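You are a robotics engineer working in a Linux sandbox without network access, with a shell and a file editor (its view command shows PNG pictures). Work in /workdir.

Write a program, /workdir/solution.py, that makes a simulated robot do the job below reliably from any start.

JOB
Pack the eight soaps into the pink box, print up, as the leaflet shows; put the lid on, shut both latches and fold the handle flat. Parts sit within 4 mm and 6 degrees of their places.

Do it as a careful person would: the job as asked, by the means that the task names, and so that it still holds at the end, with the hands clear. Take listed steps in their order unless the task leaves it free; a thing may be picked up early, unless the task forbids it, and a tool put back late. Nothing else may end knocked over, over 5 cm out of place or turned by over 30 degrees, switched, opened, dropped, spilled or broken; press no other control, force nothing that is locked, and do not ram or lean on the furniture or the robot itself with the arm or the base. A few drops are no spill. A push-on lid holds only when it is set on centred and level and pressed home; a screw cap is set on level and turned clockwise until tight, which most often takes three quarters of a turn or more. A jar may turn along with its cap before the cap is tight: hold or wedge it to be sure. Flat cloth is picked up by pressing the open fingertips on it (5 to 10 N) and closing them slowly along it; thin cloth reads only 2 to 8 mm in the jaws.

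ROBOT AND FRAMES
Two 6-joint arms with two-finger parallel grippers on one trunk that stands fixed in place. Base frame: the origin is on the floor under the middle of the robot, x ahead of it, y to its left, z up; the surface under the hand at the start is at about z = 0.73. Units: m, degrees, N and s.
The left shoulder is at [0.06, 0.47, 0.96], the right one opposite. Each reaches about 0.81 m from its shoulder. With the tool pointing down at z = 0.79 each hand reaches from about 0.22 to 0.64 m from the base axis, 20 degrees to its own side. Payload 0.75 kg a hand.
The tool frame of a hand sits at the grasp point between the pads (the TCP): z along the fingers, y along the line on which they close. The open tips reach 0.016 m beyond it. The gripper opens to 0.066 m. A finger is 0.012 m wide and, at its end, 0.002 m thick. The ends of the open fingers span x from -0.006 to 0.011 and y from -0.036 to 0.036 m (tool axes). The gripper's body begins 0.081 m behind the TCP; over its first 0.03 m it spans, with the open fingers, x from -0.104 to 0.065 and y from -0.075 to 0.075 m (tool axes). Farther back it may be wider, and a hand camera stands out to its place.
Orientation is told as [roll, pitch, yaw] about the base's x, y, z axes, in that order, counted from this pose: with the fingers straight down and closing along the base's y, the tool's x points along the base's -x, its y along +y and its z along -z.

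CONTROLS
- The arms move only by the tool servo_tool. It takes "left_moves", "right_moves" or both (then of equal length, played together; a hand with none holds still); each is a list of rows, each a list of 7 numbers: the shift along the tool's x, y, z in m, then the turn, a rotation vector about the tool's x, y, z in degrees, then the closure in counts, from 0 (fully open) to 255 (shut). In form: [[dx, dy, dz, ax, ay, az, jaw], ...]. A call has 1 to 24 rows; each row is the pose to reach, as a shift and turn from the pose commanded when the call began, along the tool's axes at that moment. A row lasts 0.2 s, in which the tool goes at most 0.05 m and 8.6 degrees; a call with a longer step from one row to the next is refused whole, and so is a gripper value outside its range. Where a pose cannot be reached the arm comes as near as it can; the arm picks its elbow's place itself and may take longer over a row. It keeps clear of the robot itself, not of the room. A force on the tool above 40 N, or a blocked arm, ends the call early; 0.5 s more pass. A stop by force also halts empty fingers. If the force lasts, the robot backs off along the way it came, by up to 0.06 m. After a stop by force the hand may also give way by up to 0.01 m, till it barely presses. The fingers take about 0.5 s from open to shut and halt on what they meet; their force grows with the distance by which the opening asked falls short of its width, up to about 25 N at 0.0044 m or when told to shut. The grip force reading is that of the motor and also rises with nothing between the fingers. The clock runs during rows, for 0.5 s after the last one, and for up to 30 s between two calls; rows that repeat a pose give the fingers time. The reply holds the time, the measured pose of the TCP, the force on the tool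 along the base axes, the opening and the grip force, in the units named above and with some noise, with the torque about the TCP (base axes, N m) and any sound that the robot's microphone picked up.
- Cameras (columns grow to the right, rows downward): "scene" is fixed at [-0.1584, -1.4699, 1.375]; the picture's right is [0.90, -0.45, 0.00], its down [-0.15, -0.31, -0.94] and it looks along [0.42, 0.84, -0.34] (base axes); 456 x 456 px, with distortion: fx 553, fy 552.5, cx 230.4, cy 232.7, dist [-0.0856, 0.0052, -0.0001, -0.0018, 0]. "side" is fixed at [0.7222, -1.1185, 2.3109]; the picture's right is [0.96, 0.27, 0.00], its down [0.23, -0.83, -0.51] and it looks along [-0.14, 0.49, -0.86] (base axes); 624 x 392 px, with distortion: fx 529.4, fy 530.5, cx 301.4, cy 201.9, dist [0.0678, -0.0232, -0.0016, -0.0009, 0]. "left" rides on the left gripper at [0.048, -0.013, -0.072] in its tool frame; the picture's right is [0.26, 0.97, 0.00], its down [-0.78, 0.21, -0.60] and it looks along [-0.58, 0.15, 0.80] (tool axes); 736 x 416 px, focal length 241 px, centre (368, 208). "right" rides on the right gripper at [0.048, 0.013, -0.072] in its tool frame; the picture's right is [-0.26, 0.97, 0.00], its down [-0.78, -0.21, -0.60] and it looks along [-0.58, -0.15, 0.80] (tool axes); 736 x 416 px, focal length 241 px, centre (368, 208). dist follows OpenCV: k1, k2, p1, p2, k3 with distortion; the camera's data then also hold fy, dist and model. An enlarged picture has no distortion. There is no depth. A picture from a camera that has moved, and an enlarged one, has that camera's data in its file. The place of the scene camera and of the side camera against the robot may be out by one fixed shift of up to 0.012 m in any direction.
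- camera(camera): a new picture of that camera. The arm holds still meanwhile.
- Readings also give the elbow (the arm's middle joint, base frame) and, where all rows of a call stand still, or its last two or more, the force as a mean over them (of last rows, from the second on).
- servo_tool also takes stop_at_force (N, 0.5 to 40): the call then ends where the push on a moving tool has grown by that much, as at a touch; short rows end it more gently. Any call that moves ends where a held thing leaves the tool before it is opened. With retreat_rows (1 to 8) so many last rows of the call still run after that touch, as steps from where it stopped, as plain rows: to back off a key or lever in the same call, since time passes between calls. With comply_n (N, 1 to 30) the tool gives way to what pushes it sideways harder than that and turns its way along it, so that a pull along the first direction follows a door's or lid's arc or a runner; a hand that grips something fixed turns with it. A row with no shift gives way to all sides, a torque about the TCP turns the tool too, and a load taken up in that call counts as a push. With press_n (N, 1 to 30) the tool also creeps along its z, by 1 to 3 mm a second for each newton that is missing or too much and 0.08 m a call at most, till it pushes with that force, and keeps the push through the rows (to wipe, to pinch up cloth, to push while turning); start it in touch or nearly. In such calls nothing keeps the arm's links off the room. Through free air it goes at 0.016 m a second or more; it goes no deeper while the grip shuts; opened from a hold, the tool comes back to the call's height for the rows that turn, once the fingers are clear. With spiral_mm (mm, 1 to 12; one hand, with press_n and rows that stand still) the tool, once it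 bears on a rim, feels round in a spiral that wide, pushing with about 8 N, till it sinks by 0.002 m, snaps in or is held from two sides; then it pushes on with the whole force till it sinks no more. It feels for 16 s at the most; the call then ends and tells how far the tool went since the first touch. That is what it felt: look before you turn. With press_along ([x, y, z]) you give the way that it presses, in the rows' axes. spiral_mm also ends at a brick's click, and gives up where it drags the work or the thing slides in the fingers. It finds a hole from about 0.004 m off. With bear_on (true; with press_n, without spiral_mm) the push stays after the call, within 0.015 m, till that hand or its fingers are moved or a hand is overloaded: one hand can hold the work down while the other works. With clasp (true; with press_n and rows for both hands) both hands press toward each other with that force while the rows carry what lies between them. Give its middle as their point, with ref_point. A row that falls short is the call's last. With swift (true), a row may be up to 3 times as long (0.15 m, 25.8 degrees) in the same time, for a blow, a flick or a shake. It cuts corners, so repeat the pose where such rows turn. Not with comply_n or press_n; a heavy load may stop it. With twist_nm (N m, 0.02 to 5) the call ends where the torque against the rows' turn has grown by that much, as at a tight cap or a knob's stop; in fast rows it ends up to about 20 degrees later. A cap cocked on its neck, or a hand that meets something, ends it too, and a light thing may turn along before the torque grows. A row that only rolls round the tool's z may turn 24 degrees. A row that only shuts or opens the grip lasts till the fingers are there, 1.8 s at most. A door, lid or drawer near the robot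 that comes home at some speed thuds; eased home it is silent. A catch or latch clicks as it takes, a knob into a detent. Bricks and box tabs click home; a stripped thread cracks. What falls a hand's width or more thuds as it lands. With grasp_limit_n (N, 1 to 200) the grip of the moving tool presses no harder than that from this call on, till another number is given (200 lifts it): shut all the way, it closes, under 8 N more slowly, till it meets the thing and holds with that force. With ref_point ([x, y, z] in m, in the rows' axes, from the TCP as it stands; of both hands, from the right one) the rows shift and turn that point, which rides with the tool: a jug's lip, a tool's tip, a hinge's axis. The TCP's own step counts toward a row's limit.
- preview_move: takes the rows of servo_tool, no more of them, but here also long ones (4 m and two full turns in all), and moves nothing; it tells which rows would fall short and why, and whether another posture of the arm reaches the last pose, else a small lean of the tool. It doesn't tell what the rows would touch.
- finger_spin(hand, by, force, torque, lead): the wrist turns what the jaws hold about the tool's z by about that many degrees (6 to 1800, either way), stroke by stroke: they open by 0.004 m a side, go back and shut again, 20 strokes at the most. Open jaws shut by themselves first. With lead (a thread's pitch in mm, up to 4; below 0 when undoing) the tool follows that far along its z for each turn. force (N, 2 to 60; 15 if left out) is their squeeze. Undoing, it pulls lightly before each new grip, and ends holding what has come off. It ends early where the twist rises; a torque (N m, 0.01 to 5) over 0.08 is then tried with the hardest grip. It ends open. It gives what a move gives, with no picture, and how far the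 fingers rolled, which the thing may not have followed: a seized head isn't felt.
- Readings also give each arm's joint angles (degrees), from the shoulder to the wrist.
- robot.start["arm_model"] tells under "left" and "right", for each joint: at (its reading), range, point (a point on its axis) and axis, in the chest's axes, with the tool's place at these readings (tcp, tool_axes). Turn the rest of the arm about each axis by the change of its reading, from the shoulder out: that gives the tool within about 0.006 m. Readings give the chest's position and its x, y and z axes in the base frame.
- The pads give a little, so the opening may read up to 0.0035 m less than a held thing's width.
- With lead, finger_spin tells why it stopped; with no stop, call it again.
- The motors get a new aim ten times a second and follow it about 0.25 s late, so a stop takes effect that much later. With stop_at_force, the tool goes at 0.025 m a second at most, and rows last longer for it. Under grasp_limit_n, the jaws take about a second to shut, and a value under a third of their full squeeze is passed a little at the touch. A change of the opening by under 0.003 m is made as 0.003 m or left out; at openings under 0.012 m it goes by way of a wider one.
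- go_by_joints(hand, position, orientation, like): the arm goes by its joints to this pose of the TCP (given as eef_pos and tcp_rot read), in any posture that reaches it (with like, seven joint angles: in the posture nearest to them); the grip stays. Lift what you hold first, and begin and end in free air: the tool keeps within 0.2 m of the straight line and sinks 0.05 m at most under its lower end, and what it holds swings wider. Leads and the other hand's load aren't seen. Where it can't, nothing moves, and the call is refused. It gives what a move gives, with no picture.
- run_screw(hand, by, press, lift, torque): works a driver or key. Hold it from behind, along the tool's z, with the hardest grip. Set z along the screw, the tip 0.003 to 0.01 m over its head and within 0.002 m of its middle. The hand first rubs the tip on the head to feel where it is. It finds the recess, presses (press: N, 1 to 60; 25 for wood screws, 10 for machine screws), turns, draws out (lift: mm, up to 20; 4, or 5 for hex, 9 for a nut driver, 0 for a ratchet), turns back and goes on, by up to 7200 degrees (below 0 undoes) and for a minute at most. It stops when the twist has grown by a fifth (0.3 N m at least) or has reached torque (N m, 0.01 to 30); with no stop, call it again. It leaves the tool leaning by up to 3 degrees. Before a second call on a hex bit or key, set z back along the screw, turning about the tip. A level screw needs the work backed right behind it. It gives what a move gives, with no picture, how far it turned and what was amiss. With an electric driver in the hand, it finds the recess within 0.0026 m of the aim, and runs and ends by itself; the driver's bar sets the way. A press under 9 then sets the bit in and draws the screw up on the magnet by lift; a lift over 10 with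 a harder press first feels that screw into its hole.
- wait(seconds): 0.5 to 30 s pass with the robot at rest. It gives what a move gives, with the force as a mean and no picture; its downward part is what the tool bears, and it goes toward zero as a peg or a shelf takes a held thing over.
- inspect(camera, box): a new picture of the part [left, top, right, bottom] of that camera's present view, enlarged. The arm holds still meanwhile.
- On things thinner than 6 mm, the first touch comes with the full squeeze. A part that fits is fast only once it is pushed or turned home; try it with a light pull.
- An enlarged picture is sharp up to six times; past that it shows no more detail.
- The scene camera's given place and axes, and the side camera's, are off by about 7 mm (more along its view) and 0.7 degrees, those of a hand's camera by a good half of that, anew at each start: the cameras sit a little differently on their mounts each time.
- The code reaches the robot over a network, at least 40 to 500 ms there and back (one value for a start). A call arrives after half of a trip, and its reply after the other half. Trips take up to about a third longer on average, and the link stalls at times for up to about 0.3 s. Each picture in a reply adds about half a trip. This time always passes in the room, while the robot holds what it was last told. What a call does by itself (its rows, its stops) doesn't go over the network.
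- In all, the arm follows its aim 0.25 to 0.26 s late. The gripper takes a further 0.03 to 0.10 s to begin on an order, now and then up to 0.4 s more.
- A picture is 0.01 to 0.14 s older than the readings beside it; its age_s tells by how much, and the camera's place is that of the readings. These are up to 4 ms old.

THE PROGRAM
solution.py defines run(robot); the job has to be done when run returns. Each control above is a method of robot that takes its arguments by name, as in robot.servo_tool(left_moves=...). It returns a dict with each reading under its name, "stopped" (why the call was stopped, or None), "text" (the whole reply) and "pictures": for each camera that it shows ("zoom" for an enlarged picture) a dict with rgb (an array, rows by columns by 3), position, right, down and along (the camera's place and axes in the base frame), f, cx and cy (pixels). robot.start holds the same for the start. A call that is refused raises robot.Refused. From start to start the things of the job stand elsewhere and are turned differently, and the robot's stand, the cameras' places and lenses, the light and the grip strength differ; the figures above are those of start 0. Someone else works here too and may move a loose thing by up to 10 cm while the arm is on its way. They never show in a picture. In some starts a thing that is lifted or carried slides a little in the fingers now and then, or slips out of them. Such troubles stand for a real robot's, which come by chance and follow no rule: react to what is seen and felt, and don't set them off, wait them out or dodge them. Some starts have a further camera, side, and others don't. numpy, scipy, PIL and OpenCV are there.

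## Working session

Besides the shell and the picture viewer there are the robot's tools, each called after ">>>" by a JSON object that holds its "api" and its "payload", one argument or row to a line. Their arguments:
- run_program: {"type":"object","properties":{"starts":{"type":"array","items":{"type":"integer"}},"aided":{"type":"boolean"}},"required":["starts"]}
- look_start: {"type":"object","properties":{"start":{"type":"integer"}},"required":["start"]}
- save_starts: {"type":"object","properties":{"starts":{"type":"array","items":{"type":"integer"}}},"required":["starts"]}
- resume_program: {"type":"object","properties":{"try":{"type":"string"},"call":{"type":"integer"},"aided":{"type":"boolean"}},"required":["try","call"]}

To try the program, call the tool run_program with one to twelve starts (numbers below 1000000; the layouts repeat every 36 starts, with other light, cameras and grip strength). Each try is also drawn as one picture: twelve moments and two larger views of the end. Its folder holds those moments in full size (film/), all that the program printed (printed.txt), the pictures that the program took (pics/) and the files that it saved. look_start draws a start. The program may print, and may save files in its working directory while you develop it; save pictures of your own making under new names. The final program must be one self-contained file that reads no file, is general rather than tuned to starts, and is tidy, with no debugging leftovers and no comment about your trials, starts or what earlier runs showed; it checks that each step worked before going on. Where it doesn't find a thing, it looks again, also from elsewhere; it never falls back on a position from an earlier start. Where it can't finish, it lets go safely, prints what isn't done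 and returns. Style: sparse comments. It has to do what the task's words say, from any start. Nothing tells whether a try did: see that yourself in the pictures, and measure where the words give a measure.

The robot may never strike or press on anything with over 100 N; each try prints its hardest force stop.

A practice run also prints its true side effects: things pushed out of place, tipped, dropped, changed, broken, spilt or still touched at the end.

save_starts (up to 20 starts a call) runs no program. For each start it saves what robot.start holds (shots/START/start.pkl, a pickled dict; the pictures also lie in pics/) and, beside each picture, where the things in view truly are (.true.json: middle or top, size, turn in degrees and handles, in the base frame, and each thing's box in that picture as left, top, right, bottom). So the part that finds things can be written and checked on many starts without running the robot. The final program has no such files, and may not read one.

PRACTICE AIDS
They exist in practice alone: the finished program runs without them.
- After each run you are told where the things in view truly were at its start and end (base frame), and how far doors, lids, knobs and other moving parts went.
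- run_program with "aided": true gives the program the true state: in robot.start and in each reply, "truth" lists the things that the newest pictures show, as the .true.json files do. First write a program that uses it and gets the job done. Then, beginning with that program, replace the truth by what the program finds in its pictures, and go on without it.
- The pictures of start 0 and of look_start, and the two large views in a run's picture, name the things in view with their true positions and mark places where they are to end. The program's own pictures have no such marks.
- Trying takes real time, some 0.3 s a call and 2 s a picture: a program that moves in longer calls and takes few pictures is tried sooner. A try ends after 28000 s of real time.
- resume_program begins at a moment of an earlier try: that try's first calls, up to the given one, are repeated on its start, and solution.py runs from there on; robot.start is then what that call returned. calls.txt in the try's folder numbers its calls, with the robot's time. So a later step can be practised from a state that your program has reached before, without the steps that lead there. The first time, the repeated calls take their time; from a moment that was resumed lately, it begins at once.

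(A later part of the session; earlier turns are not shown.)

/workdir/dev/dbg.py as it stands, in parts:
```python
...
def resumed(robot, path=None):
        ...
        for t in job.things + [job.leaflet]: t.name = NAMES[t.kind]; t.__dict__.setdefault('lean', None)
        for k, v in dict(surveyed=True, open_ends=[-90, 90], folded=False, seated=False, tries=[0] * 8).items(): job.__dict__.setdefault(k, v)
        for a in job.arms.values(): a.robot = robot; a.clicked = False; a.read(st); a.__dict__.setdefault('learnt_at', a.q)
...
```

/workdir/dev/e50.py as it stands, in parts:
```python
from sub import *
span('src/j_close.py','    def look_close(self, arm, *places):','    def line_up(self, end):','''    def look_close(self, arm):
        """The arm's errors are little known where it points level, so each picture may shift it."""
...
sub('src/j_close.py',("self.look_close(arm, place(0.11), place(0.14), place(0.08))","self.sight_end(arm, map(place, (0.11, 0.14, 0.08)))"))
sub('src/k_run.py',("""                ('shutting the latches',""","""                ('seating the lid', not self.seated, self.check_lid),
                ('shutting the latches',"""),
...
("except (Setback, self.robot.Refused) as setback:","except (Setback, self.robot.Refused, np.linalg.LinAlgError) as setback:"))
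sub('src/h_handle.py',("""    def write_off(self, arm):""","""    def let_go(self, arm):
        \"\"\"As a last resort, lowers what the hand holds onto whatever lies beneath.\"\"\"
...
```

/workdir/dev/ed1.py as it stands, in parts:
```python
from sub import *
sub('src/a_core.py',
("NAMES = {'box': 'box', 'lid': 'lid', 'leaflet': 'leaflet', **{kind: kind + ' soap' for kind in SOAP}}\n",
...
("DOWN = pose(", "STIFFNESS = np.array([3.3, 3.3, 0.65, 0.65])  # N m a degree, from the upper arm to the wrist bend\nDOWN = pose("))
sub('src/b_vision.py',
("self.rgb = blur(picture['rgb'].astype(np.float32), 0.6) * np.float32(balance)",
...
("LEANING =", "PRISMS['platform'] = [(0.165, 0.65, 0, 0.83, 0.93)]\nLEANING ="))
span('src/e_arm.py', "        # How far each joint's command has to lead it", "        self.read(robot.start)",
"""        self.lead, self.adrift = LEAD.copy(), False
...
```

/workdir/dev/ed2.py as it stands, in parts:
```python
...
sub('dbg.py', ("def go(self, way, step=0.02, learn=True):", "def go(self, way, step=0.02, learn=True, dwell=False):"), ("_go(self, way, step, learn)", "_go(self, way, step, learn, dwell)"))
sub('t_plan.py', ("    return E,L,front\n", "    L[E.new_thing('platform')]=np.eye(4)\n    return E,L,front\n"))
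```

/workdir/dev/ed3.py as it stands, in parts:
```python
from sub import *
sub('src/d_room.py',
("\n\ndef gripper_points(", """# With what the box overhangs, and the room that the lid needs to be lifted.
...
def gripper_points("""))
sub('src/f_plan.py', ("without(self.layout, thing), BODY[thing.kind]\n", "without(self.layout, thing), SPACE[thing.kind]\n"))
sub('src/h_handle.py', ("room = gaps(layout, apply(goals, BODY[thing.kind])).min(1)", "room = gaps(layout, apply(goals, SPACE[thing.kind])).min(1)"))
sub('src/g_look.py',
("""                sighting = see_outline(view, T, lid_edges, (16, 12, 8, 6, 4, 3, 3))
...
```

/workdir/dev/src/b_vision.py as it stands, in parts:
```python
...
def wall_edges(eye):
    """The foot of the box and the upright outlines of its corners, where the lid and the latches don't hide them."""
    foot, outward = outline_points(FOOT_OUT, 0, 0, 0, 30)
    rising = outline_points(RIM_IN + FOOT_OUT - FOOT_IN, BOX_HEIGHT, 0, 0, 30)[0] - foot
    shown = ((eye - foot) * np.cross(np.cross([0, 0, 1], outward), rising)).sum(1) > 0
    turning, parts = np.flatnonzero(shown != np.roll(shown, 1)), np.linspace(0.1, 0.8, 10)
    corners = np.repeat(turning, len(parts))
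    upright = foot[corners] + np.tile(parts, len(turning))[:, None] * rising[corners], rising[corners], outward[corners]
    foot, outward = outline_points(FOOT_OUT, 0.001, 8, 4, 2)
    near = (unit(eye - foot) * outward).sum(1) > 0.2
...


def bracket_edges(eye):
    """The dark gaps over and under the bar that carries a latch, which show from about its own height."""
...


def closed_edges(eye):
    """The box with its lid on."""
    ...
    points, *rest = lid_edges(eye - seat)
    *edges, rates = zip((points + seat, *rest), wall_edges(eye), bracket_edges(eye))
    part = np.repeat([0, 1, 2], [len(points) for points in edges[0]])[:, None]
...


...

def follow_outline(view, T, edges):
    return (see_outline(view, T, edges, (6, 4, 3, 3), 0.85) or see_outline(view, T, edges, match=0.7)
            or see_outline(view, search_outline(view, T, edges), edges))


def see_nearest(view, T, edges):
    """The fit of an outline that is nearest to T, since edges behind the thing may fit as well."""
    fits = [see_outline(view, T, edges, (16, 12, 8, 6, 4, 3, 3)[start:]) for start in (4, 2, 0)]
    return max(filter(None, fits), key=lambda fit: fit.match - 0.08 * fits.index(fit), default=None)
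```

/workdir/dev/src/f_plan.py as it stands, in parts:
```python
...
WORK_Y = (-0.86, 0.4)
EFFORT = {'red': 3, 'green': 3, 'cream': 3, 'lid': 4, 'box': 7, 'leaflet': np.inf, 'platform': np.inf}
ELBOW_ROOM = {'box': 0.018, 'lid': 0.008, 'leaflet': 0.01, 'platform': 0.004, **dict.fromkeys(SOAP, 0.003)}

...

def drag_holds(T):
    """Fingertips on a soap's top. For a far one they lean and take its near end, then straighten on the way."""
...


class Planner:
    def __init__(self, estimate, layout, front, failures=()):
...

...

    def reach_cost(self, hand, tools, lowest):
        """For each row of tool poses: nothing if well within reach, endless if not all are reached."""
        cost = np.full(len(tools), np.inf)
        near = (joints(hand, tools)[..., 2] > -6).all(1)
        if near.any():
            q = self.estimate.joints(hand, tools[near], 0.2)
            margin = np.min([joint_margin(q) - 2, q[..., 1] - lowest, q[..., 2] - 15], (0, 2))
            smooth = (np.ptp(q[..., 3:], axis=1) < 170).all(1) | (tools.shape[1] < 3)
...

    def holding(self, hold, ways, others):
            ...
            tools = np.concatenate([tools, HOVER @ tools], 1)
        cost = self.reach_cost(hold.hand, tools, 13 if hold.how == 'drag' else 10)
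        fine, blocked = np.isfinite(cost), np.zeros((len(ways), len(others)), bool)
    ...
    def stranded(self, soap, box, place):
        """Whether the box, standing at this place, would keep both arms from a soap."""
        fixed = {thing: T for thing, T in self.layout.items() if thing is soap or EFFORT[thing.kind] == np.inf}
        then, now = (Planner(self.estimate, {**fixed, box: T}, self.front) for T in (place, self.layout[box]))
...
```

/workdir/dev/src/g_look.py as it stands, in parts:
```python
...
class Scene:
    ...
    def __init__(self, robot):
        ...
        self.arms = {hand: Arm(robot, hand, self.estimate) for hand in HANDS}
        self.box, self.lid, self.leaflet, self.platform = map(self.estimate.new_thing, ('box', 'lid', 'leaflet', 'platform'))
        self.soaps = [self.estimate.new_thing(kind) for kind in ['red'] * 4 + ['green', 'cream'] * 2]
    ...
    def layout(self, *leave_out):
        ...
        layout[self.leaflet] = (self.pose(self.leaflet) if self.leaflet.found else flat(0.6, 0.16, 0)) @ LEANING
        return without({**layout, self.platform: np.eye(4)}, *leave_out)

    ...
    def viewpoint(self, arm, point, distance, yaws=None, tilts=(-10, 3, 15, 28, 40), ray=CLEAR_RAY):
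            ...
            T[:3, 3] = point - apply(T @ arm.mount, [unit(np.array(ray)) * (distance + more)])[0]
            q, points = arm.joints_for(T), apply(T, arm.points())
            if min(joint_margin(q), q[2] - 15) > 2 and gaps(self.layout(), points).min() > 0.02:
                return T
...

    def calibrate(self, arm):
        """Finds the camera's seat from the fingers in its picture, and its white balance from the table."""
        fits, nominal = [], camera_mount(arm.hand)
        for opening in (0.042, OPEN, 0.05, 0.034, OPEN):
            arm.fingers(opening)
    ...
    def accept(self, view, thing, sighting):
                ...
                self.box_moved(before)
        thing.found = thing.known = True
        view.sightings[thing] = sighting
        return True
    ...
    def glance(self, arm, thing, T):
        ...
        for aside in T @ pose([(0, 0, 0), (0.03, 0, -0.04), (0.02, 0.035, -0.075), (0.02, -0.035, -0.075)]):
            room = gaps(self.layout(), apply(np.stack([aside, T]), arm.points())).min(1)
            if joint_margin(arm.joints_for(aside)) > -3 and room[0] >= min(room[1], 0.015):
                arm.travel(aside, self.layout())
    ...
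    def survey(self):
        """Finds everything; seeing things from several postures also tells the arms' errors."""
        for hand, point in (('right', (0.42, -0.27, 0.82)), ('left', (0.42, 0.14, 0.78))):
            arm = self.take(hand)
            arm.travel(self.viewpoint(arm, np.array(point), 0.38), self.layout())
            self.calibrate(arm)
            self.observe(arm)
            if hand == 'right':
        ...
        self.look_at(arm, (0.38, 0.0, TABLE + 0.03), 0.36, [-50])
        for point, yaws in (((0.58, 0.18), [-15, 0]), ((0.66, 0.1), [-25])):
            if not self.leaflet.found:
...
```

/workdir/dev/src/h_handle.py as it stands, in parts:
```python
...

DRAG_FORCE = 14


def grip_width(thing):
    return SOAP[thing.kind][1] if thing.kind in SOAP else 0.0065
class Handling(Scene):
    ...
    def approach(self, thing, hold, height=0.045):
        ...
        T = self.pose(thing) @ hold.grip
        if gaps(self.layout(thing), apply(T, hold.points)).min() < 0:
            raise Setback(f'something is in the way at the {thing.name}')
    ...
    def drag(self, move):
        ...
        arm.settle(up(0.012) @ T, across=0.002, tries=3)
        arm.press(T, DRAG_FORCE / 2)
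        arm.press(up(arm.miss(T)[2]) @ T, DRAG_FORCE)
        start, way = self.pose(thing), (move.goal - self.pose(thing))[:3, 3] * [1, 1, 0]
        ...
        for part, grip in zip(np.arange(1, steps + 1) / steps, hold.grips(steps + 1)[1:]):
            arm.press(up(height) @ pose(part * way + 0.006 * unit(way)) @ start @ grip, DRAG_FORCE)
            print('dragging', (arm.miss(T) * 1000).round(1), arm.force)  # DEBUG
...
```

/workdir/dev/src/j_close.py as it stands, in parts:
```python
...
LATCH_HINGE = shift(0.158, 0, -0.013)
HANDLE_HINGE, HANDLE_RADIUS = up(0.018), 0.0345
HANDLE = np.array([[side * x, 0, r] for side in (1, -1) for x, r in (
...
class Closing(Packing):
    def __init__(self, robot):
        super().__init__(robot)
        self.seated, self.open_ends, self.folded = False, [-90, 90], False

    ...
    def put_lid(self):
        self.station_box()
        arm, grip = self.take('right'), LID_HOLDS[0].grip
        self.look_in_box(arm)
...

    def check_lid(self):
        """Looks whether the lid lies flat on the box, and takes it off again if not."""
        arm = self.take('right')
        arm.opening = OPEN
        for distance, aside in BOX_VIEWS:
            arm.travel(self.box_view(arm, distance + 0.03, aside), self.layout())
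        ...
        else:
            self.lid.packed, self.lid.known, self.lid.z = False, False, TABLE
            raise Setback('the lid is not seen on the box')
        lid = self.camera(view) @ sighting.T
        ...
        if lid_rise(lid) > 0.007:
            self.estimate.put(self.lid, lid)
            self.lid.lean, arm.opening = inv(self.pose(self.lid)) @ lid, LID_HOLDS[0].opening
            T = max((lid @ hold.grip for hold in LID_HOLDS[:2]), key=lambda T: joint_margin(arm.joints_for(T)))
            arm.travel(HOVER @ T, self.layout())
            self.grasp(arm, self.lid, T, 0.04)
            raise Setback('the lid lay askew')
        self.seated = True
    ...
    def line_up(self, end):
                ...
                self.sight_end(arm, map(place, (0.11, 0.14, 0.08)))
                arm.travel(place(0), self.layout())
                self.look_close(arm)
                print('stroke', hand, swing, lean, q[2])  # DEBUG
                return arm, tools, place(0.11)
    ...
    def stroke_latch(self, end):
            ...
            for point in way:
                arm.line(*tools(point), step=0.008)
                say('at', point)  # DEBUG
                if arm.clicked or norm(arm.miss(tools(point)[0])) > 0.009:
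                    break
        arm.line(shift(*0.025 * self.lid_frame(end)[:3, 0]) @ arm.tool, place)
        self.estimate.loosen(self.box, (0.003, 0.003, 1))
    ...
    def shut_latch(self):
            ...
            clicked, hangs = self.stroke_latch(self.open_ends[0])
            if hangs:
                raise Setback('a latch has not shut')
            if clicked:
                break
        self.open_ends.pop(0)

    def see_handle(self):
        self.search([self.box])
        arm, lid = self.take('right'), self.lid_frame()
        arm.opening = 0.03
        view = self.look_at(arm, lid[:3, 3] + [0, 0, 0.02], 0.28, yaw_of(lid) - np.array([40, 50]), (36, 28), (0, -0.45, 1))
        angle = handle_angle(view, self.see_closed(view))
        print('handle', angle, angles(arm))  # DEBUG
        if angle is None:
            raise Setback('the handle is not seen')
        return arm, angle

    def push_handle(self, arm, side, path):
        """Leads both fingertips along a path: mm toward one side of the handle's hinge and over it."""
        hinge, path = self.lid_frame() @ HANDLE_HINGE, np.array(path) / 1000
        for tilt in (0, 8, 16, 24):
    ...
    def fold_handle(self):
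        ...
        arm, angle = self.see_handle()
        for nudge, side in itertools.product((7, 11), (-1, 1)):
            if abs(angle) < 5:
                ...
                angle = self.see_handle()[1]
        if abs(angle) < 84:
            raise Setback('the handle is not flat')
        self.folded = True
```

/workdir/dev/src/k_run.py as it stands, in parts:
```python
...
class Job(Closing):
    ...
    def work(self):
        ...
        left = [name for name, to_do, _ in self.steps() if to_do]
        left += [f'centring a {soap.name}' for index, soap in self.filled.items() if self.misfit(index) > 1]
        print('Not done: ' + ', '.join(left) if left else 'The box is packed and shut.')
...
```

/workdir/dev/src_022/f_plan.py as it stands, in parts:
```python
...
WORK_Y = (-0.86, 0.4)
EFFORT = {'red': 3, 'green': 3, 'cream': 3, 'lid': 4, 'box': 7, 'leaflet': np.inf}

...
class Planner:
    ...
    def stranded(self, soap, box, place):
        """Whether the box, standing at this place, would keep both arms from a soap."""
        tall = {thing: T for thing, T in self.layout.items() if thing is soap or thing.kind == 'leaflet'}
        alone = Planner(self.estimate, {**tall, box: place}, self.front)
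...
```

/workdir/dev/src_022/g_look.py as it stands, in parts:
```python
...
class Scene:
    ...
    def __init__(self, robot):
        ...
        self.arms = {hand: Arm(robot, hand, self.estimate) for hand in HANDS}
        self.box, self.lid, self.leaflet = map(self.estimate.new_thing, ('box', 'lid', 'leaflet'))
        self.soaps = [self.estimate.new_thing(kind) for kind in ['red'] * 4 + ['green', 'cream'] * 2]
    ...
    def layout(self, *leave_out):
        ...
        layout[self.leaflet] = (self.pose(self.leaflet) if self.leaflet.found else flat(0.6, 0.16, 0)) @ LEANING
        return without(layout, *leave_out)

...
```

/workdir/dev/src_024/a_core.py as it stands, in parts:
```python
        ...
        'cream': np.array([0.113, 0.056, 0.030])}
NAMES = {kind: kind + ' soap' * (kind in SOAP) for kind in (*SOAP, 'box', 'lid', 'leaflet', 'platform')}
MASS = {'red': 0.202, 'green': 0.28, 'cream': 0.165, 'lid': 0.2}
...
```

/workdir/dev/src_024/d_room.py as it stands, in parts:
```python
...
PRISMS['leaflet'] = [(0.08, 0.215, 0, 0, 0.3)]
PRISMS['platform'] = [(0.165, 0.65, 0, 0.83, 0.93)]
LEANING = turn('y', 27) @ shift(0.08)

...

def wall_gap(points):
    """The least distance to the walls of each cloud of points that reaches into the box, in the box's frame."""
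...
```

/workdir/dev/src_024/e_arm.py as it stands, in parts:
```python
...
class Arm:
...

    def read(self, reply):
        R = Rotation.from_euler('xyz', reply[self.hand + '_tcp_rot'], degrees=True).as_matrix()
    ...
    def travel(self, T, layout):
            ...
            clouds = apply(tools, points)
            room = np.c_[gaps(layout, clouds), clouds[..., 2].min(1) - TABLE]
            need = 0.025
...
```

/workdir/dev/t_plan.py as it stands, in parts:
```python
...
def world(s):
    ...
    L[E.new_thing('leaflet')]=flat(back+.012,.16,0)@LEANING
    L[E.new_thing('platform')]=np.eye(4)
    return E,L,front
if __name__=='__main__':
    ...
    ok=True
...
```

```bash
cd /workdir/dev && cp -r src src_026 && cat > e51.py <<'EOF'
from sub import *
# --- the robot's body, in the frame of the readings
sub('src/a_core.py',("'lid', 'leaflet', 'platform')}","'lid', 'leaflet')}"))
sub('src/d_room.py',("PRISMS['platform'] = [(0.165, 0.65, 0, 0.83, 0.93)]\n",""),
("def wall_gap(points):",'''def body_gap(hand, q, points):
    """The least distance of the tool's points to the two steps round the robot's base that it keeps out of."""
    x, _, z = np.moveaxis(apply(forward(hand, q), points), -1, 0)
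    return np.minimum(np.maximum(x - 0.17, z - 0.84), np.maximum(x - 0.15, z - 0.92)).min(-1)


def wall_gap(points):'''))
sub('src/e_arm.py',("room = np.c_[gaps(layout, clouds), clouds[..., 2].min(1) - TABLE]","room = np.c_[gaps(layout, clouds), clouds[..., 2].min(1) - TABLE, body_gap(self.hand, way, points)]"),
("    def read(self, reply):",'''    def room(self, T, layout):
        """The least distance of the hand at T to the things and to the robot's body."""
        return min(gaps(layout, apply(T, self.points())).min(), body_gap(self.hand, self.joints_for(T), self.points()))

    def read(self, reply):'''))
sub('src/f_plan.py',(", 'leaflet': np.inf, 'platform': np.inf}",", 'leaflet': np.inf}"),("'platform': 0.004, ",""),
("def reach_cost(self, hand, tools, lowest):","def reach_cost(self, hold, tools):"),
("near = (joints(hand, tools)[..., 2] > -6).all(1)","near = (joints(hold.hand, tools)[..., 2] > -6).all(1)"),
("q = self.estimate.joints(hand, tools[near], 0.2)","q = self.estimate.joints(hold.hand, tools[near], 0.2)"),
("q[..., 1] - lowest, q[..., 2] - 15], (0, 2))","q[..., 1] - (13 if hold.how == 'drag' else 10), q[..., 2] - 15,\n                             1000 * body_gap(hold.hand, q, hold.points) - 5], (0, 2))"),
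("self.reach_cost(hold.hand, tools, 13 if hold.how == 'drag' else 10)","self.reach_cost(hold, tools)"),
("if thing is soap or EFFORT[thing.kind] == np.inf}","if thing is soap or thing.kind == 'leaflet'}"))
span('src/f_plan.py',"def drag_holds(T):","class Planner:",'''# Lean, how far toward the near end, roll and turn aside. Leaning by over 42 degrees, the tips need their broad side.
DRAG_STYLES = [(*style, aside) for style in ((-15, 0, 0), (15, 0, 0), (30, 0, 0), (37, 0.02, 0), (41, 0.05, 0), (48, 0.05, 90))
               for aside in (0, -25, 25, -50, 50) if abs(aside) < 50 or style[0] < 0]


def drag_holds(T):
    """Fingertips on a soap's top. For a far one they lean and take its near end, then straighten on the way."""
    holds = []
    for hand, (tilt, nearer, roll, aside) in itertools.product(HANDS, DRAG_STYLES):
        away = unit(apply(inv(T), [SHOULDER[hand]])[0] * [-1, -1, 0])
        heading = turn('z', np.arctan2(away[1], away[0]) / DEG + aside)
        spot = pose(np.clip(-nearer * away, [-0.028, -0.003, 0], [0.028, 0.003, 0])) @ heading @ shift(-0.004)
        first, last = spot @ turn('y', -np.array([tilt, min(tilt, 22)])) @ DOWN @ turn('z', roll) @ inv(TIP)
        holds.append(Hold('drag', hand, first, 2.5 + (abs(tilt) + roll / 2) / 60 + abs(aside) / 100, 0 if roll else 0.02, last))
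    return holds


''')
sub('src/g_look.py',("self.box, self.lid, self.leaflet, self.platform = map(self.estimate.new_thing, ('box', 'lid', 'leaflet', 'platform'))","self.box, self.lid, self.leaflet = map(self.estimate.new_thing, ('box', 'lid', 'leaflet'))"),
("return without({**layout, self.platform: np.eye(4)}, *leave_out)","return without(layout, *leave_out)"),
("""            q, points = arm.joints_for(T), apply(T, arm.points())
            if min(joint_margin(q), q[2] - 15) > 2 and gaps(self.layout(), points).min() > 0.02:""","""            q = arm.joints_for(T)
            if min(joint_margin(q), q[2] - 15) > 2 and arm.room(T, self.layout()) > 0.02:"""),
("""            room = gaps(self.layout(), apply(np.stack([aside, T]), arm.points())).min(1)
            if joint_margin(arm.joints_for(aside)) > -3 and room[0] >= min(room[1], 0.015):""","""            room, least = (arm.room(place, self.layout()) for place in (aside, T))
            if joint_margin(arm.joints_for(aside)) > -3 and room >= min(least, 0.015):"""),
("""        thing.found = thing.known = True
""","""        for other in self.soaps:
            # Two soaps can't lie in one place.
            if thing.kind in SOAP and norm((self.pose(other) - self.pose(thing))[:3, 3] * [1, 1, 1.5]) < 0.036:
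                other.known &= other in self.held()
        thing.found = thing.known = True
"""))
span('src/g_look.py',"        for hand, point in (('right', (0.42, -0.27, 0.82))","        for point, yaws in (((0.58, 0.18)",'''        self.calibrate(self.take('right'), (0.42, -0.27, 0.82))
        self.observe(self.arms['right'])
        self.search([self.box])
        arm = self.take('right')
        for yaw in (-25, 60):
            self.look_at(arm, self.pose(self.box)[:3, 3] + [0, 0, BOX_HEIGHT], 0.25, [yaw, 20])
        self.look_at(arm, (0.48, -0.6, TABLE), 0.4)
        arm = self.take('left')
        self.calibrate(arm, (0.42, 0.14, 0.78))
        # The soaps look alike, so the left arm takes its bearings from the box first.
        self.look_at(arm, (0.38, 0.0, TABLE + 0.03), 0.36, [-50])
        self.look_at(arm, (0.42, 0.14, 0.78), 0.38)
        self.look_at(arm, (0.27, 0.22, TABLE + 0.03), 0.36, SQUARE['left'])
''')
sub('src/g_look.py',("    def calibrate(self, arm):","    def calibrate(self, arm, point):"),
("        fits, nominal = [], camera_mount(arm.hand)\n","        arm.travel(self.viewpoint(arm, np.array(point), 0.38), self.layout())\n        fits, nominal = [], camera_mount(arm.hand)\n"))
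sub('src/h_handle.py',("DRAG_FORCE = 14\n\n\n",""),
("        if gaps(self.layout(thing), apply(T, hold.points)).min() < 0:","        if arm.room(T, self.layout(thing)) < 0:"),
("""        arm.press(T, DRAG_FORCE / 2)
        arm.press(up(arm.miss(T)[2]) @ T, DRAG_FORCE)""","""        force = 9 + tilt_of(T @ DOWN) / 8
        arm.press(T, force / 2)
        arm.press(up(arm.miss(T)[2]) @ T, force)"""),("@ start @ grip, DRAG_FORCE)","@ start @ grip, force)"))
# --- the box's end
sub('src/b_vision.py',("""    foot, outward = outline_points(FOOT_OUT, 0, 0, 0, 30)
    rising = outline_points(RIM_IN + FOOT_OUT - FOOT_IN, BOX_HEIGHT, 0, 0, 30)[0] - foot""","""    foot, outward = outline_points(FOOT_IN + 0.0033, 0, 0, 0, 30)
    rising = outline_points(RIM_IN + 0.0026, BOX_HEIGHT, 0, 0, 30)[0] - foot"""),
("np.linspace(0.1, 0.8, 10)\n    corners","np.linspace(0.1, 0.8, 15)\n    corners"),
("outline_points(FOOT_OUT, 0.001, 8, 4, 2)","outline_points(FOOT_IN + 0.0028, 0.0019, 8, 7, 2)"))
span('src/b_vision.py',"def bracket_edges(eye):","def closed_edges(eye):",'''def latch_edges(eye):
    """The dark gaps over and under the bar that carries a latch, and the end of its hanging flap, seen level."""
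    lines = np.array([[0.1574, 0, 0.1379], [0.1541, 0, 0.1302], [0.1687, 0, 0.1026]]) * [np.sign(eye[0]), 1, 1]
    points = (lines[:, None] + grid([0], np.linspace(-0.025, 0.025, 8 * (eye[2] < 0.16)), [0])).reshape(-1, 3)

    def rate(inner, outer):
        return np.where(points[:, 2:] > 0.12, pinkness(inner) * ramp(brighter(inner, outer), 0, 0.3),
                        pink_edge(outer, inner) * ramp(-redness(inner), -0.09, -0.05))

    return points, np.zeros_like(points) + [0, 1, 0], (points - [0, 0, 0.134]) * [0, 0, 1], rate


''')
sub('src/b_vision.py',("wall_edges(eye), bracket_edges(eye))","wall_edges(eye), latch_edges(eye))"))
span('src/b_vision.py',"def follow_outline(view, T, edges):","def see_nearest",'''def follow_outline(view, T, edges):
    """The best fit of an outline near T; long edges alone also fit when it is shifted along them."""
    best = see_outline(view, T, edges, (6, 4, 3, 3))
    for along in (0, None, 0.016, -0.016):
        if best and best.match > 0.93:
            break
        start = search_outline(view, T, edges) if along is None else T @ shift(along)
        best = see_outline(view, start, edges, match=best.match + 0.03 if best else 0.5) or best
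    return best


''')
# --- closing
sub('src/j_close.py',("self.seated, self.open_ends, self.folded = False, [-90, 90], False","self.seated = self.latched = self.folded = False\n        self.open_ends = [-90, 90]"))
span('src/j_close.py',"    def check_lid(self):","        arm = self.take('right')\n        arm.opening = OPEN\n        for distance, aside in BOX_VIEWS:",'''    def lift_off(self, arm, lid):
        self.estimate.put(self.lid, lid)
        self.lid.lean, arm.opening = inv(self.pose(self.lid)) @ lid, LID_HOLDS[0].opening
        T = max((lid @ hold.grip for hold in LID_HOLDS[:2]), key=lambda T: joint_margin(arm.joints_for(T)))
        arm.travel(HOVER @ T, self.layout())
        self.grasp(arm, self.lid, T, 0.04)

    def press_home(self, arm, lid):
        """Presses on the raised end of a lid that one latch holds, and draws it away from that latch."""
        lid = lid @ turn('z', 180 * (lid[2, 0] < 0))
        T, arm.opening = flat(*apply(lid, [[0.1, 0, 0.02]])[0][:2], 0, lid[2, 3] + 0.1 * lid[2, 0] + 0.02) @ grip_pose(0, 0, 0), 0.02
        arm.travel(HOVER @ T, self.layout())
        arm.line(up(0.01) @ T, learn=True)
        for along in (0, 0.005, 0.01):
            arm.press(up(-0.006) @ pose(along * lid[:3, 0]) @ T, 10)
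        arm.line(HOVER @ arm.tool)
        self.open_ends = [-90, 90]

    def check_lid(self):
        """Looks whether the lid lies flat on the box."""
''')
span('src/j_close.py',"            self.estimate.put(self.lid, lid)\n            self.lid.lean, arm.opening = inv(self.pose(self.lid)) @ lid, LID_HOLDS[0].opening\n            T","            raise Setback('the lid lay askew')","            (self.press_home if self.latched else self.lift_off)(arm, lid)\n")
sub('src/j_close.py',("""            self.lid.packed, self.lid.known, self.lid.z = False, False, TABLE
""","""            self.lid.packed, self.lid.known, self.lid.z = self.latched, False, TABLE
"""),
("""                arm.travel(place(0), self.layout())
                self.look_close(arm)
""","""                self.sight_end(arm, map(place, (0, -0.01)))
"""),
("""                arm.line(*tools(point), step=0.008)
                say('at', point)  # DEBUG
                if arm.clicked or norm(arm.miss(tools(point)[0])) > 0.009:
                    break
""","""                T = tools(point)[0]
                arm.line(T, step=0.008)
                if not arm.clicked:
                    arm.settle(T, across=0.003, upright=0.003, tries=2)
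                say('at', point)  # DEBUG
                if arm.clicked or norm(arm.miss(T)) > 0.009:
                    break
"""),
("""            if hangs:
                raise Setback('a latch has not shut')
""","""            if hangs:
                self.seated = False
                raise Setback('a latch has not shut')
"""),
("        self.open_ends.pop(0)\n","        self.open_ends, self.latched = self.open_ends[1:], True\n"))
span('src/j_close.py',"    def see_handle(self):","    def push_handle",'''    def see_handle(self):
        self.search([self.box])
        arm = self.take('right')
        arm.opening = 0.03
        for distance, aside in ((0.28, 40), (0.24, 28), (0.3, 55)):
            lid = self.lid_frame()
            view = self.look_at(arm, lid[:3, 3] + [0, 0, 0.02], distance, yaw_of(lid) - np.array([aside, 50]), (36, 28), (0, -0.45, 1))
            angle = handle_angle(view, self.see_closed(view))
            print('handle', angle, angles(arm))  # DEBUG
            if angle is not None:
                return arm, angle
        raise Setback('the handle is not seen')

''')
span('src/j_close.py',"        for nudge, side in itertools.product((7, 11), (-1, 1)):","        if abs(angle) < 84:\n            raise",'''        side = 1 if angle > -3 else -1
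        for depth in (0, 2, 4, 6, 8):
            if abs(angle) < 13:
                self.push_handle(arm, side, [(-21, 28), (depth, 28)])
                before, angle = angle, self.see_handle()[1]
                side *= 1 if side * (angle - before) > 4 else -1
        if abs(angle) < 13:
            raise Setback('the handle does not give')
        for depth in (2, 0, -4, -8):
            if abs(angle) >= 84:
                break
            reach, height = 34.5 * np.sin(abs(angle) * DEG), 34.5 * np.cos(angle * DEG)
            self.push_handle(arm, np.sign(angle), [(-21, 28), (0, 27), (12, 21), (22, 12)] if abs(angle) < 50
                             else [(reach, height + 12), (33, height / 2), (34, min(depth, 0))])
            angle = self.see_handle()[1]
            if abs(angle) < 13:
                break
''')
sub('src/j_close.py',("HANDLE_HINGE, HANDLE_RADIUS = up(0.018), 0.0345","HANDLE_HINGE = up(0.018)"),
("        self.station_box()\n        arm, grip","        self.off_centre = [soap.name for index, soap in self.filled.items() if self.misfit(index) > 1]\n        self.station_box()\n        arm, grip"),
("self.open_ends = [-90, 90]\n\n    def lid_frame","self.open_ends, self.off_centre = [-90, 90], []\n\n    def lid_frame"))
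sub('src/k_run.py',("[f'centring a {soap.name}' for index, soap in self.filled.items() if self.misfit(index) > 1]","['centring a ' + name for name in self.off_centre]"))
sub('dbg.py',("seated=False, tries","seated=False, latched=False, off_centre=[], tries"))
sub('t_plan.py',("    L[E.new_thing('platform')]=np.eye(4)\n",""),("for i in range(10):","for i in range(14):"))
EOF
python e51.py && cd .. && python dev/build.py dev/dbg.py dev/r1.py && cd dev && cat > t63.py <<'EOF'
from lg import *
A=pickle.load(open('ends2.pkl','rb')); E3,_=pickle.load(open('ends3.pkl','rb')); new={(e['run'],e['n']):e['T'] for e in E3}
rng=np.random.default_rng(0); R={}
for e in A:
    if e['run'][:3]!='026': continue
    v=view(e); ref=fit_edges(v,new.get((e['run'],e['n']),e['best']),closed_edges,(6,4,3,3))
    s=np.sign(inv(ref.T)[0,3]); pt=shift(.165*s,0,.11)
    for k in range(2):
        T=ref.T@pt@from_twist(rng.normal(size=6)*spread(*((.008,1.5),(.003,.6),(.003,.6))[e['kind']]))@inv(pt)
        f=follow_outline(v,T,closed_edges); err=norm(((f.T-ref.T)@pt)[:3,3])*1000 if f else 99
        R.setdefault((e['hand'],e['kind']),[]).append((ref.match,err))
        if err>5: print(e['run'],e['n'],e['kind'],round(ref.match,2),f and round(f.match,2),round(err,1))
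for k,r in R.items(): r=np.array(r); print(k,len(r),np.percentile(r[:,0],[0,10,50]).round(2),np.percentile(r[:,1],[50,90,100]).round(1))
EOF
time python t63.py
```

```text
Traceback (most recent call last):
  File "/workdir/dev/t63.py", line 6, in <module>
    v=view(e); ref=fit_edges(v,new.get((e['run'],e['n']),e['best']),closed_edges,(6,4,3,3))
                   ~~~~~~~~~^^^^^^^^^^^^^^^^^^^^^^^^^^^^^^^^^^^^^^^^^^^^^^^^^^^^^^^^^^^^^^^
  File "/workdir/dev/sol.py", line 488, in fit_edges
    offsets, clear = find_edges(view, pixels, normals, radius, rate)
                     ~~~~~~~~~~^^^^^^^^^^^^^^^^^^^^^^^^^^^^^^^^^^^^^
  File "/workdir/dev/sol.py", line 473, in find_edges
    score = rate(profile[:, :-8], profile[:, 8:]) * np.sqrt(slope / (slope.max(1, keepdims=True) + 1e-6))
            ~~~~^^^^^^^^^^^^^^^^^^^^^^^^^^^^^^^^^
  File "/workdir/dev/sol.py", line 621, in <lambda>
    return (*map(np.vstack, edges), lambda inner, outer: np.choose(part, [rate(inner, outer) for rate in rates]))
                                                                          ~~~~^^^^^^^^^^^^^^
  File "/workdir/dev/sol.py", line 609, in rate
    return np.where(points[:, 2:] > 0.12, pinkness(inner) * ramp(brighter(inner, outer), 0, 0.3),
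           ~~~~~~~~^^^^^^^^^^^^^^^^^^^^^^^^^^^^^^^^^^^^^^^^^^^^^^^^^^^^^^^^^^^^^^^^^^^^^^^^^^^^^^
ValueError: operands could not be broadcast together with shapes (0,1) (123,25) (123,25) 

real	0m0.469s
user	0m0.532s
sys	0m0.088s
```

```bash
cd /workdir; ls; ls dev dev/src; wc -l dev/src/*; cat dev/build.py
```

```text
dev
layouts.py
pics
plotlay.py
runs
shots
solution.py
start0
dev:
an5.py
base0.py
build.py
dbg.py
e2.py
e3.py
e4.py
e5.py
e50.py
e51.py
e6.py
ed1.py
ed2.py
ed3.py
ends.pkl
ends.py
ends2.pkl
ends3.pkl
finger.pkl
fitbox.py
fitbox2.py
fitfinger.py
fitkin.py
fitleaf.py
fitlid.py
kinerr.pkl
ld.py
lg.py
lidviews.pkl
lt.py
mkprint.py
mont.py
off.py
print_cream.jpg
print_cream.png
print_green.jpg
print_green.png
print_red.jpg
print_red.png
probe_rows.pkl
pv.py
r1.py
r2.py
r3.py
r4.py
r5.py
r6.py
r7.py
r8.py
reach.py
replay.py
sol.py
src
src_022
src_024
src_026
src_bak1
sub.py
t17.py
t18.py
t19.py
t20.py
t21.py
t22.py
t23.py
t24.py
t25.py
t26.py
t27.py
t28.py
t29.py
t30.py
t31.py
t32.py
t33.py
t34.py
t35.py
t36.py
t37.py
t38.py
t39.py
t40.py
t41.py
t42.py
t43.py
t44.py
t45.py
t46.py
t50.py
t51.py
t52.py
t53.py
t54.py
t55.py
t56.py
t57.py
t58.py
t59.py
t60.py
t61.py
t62.py
t63.py
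t_box.py
t_latch.py
t_latch2.py
t_lid.py
t_plan.py
t_reach.py
t_regrip.py

dev/src:
a_core.py
b_vision.py
c_world.py
d_room.py
e_arm.py
f_plan.py
g_look.py
h_handle.py
i_pack.py
j_close.py
k_run.py
   208 dev/src/a_core.py
   394 dev/src/b_vision.py
    98 dev/src/c_world.py
    73 dev/src/d_room.py
   209 dev/src/e_arm.py
   227 dev/src/f_plan.py
   303 dev/src/g_look.py
   213 dev/src/h_handle.py
   182 dev/src/i_pack.py
   287 dev/src/j_close.py
    44 dev/src/k_run.py
  2238 total
import sys,os,textwrap,base64
os.chdir('/workdir')
def prints():
    s='# Grey pictures of the printed faces, 1 mm a pixel (JPEG).\nPRINT_PICTURES = {\n'
    for k in('red','green','cream'):
        t=base64.b64encode(open(f'dev/print_{k}.jpg','rb').read()).decode()
        s+=f"    '{k}': (\n"+''.join(f"        '{t[i:i+108]}'\n" for i in range(0,len(t),108))+'    ),\n'
    return s+'}\n\n'
def source(*extra):
    fs=sorted(os.listdir('dev/src')); fs=[f for f in fs if f.endswith('.py')]
    s=open('dev/src/'+fs[0]).read()+prints()+''.join(open('dev/src/'+f).read() for f in fs[1:])
    return s.rstrip()+'\n'+''.join('\n\n'+open(e).read() for e in extra)
if __name__=='__main__':
    open('solution.py','w').write(source(*sys.argv[1:])); open('dev/sol.py','w').write(source())
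```

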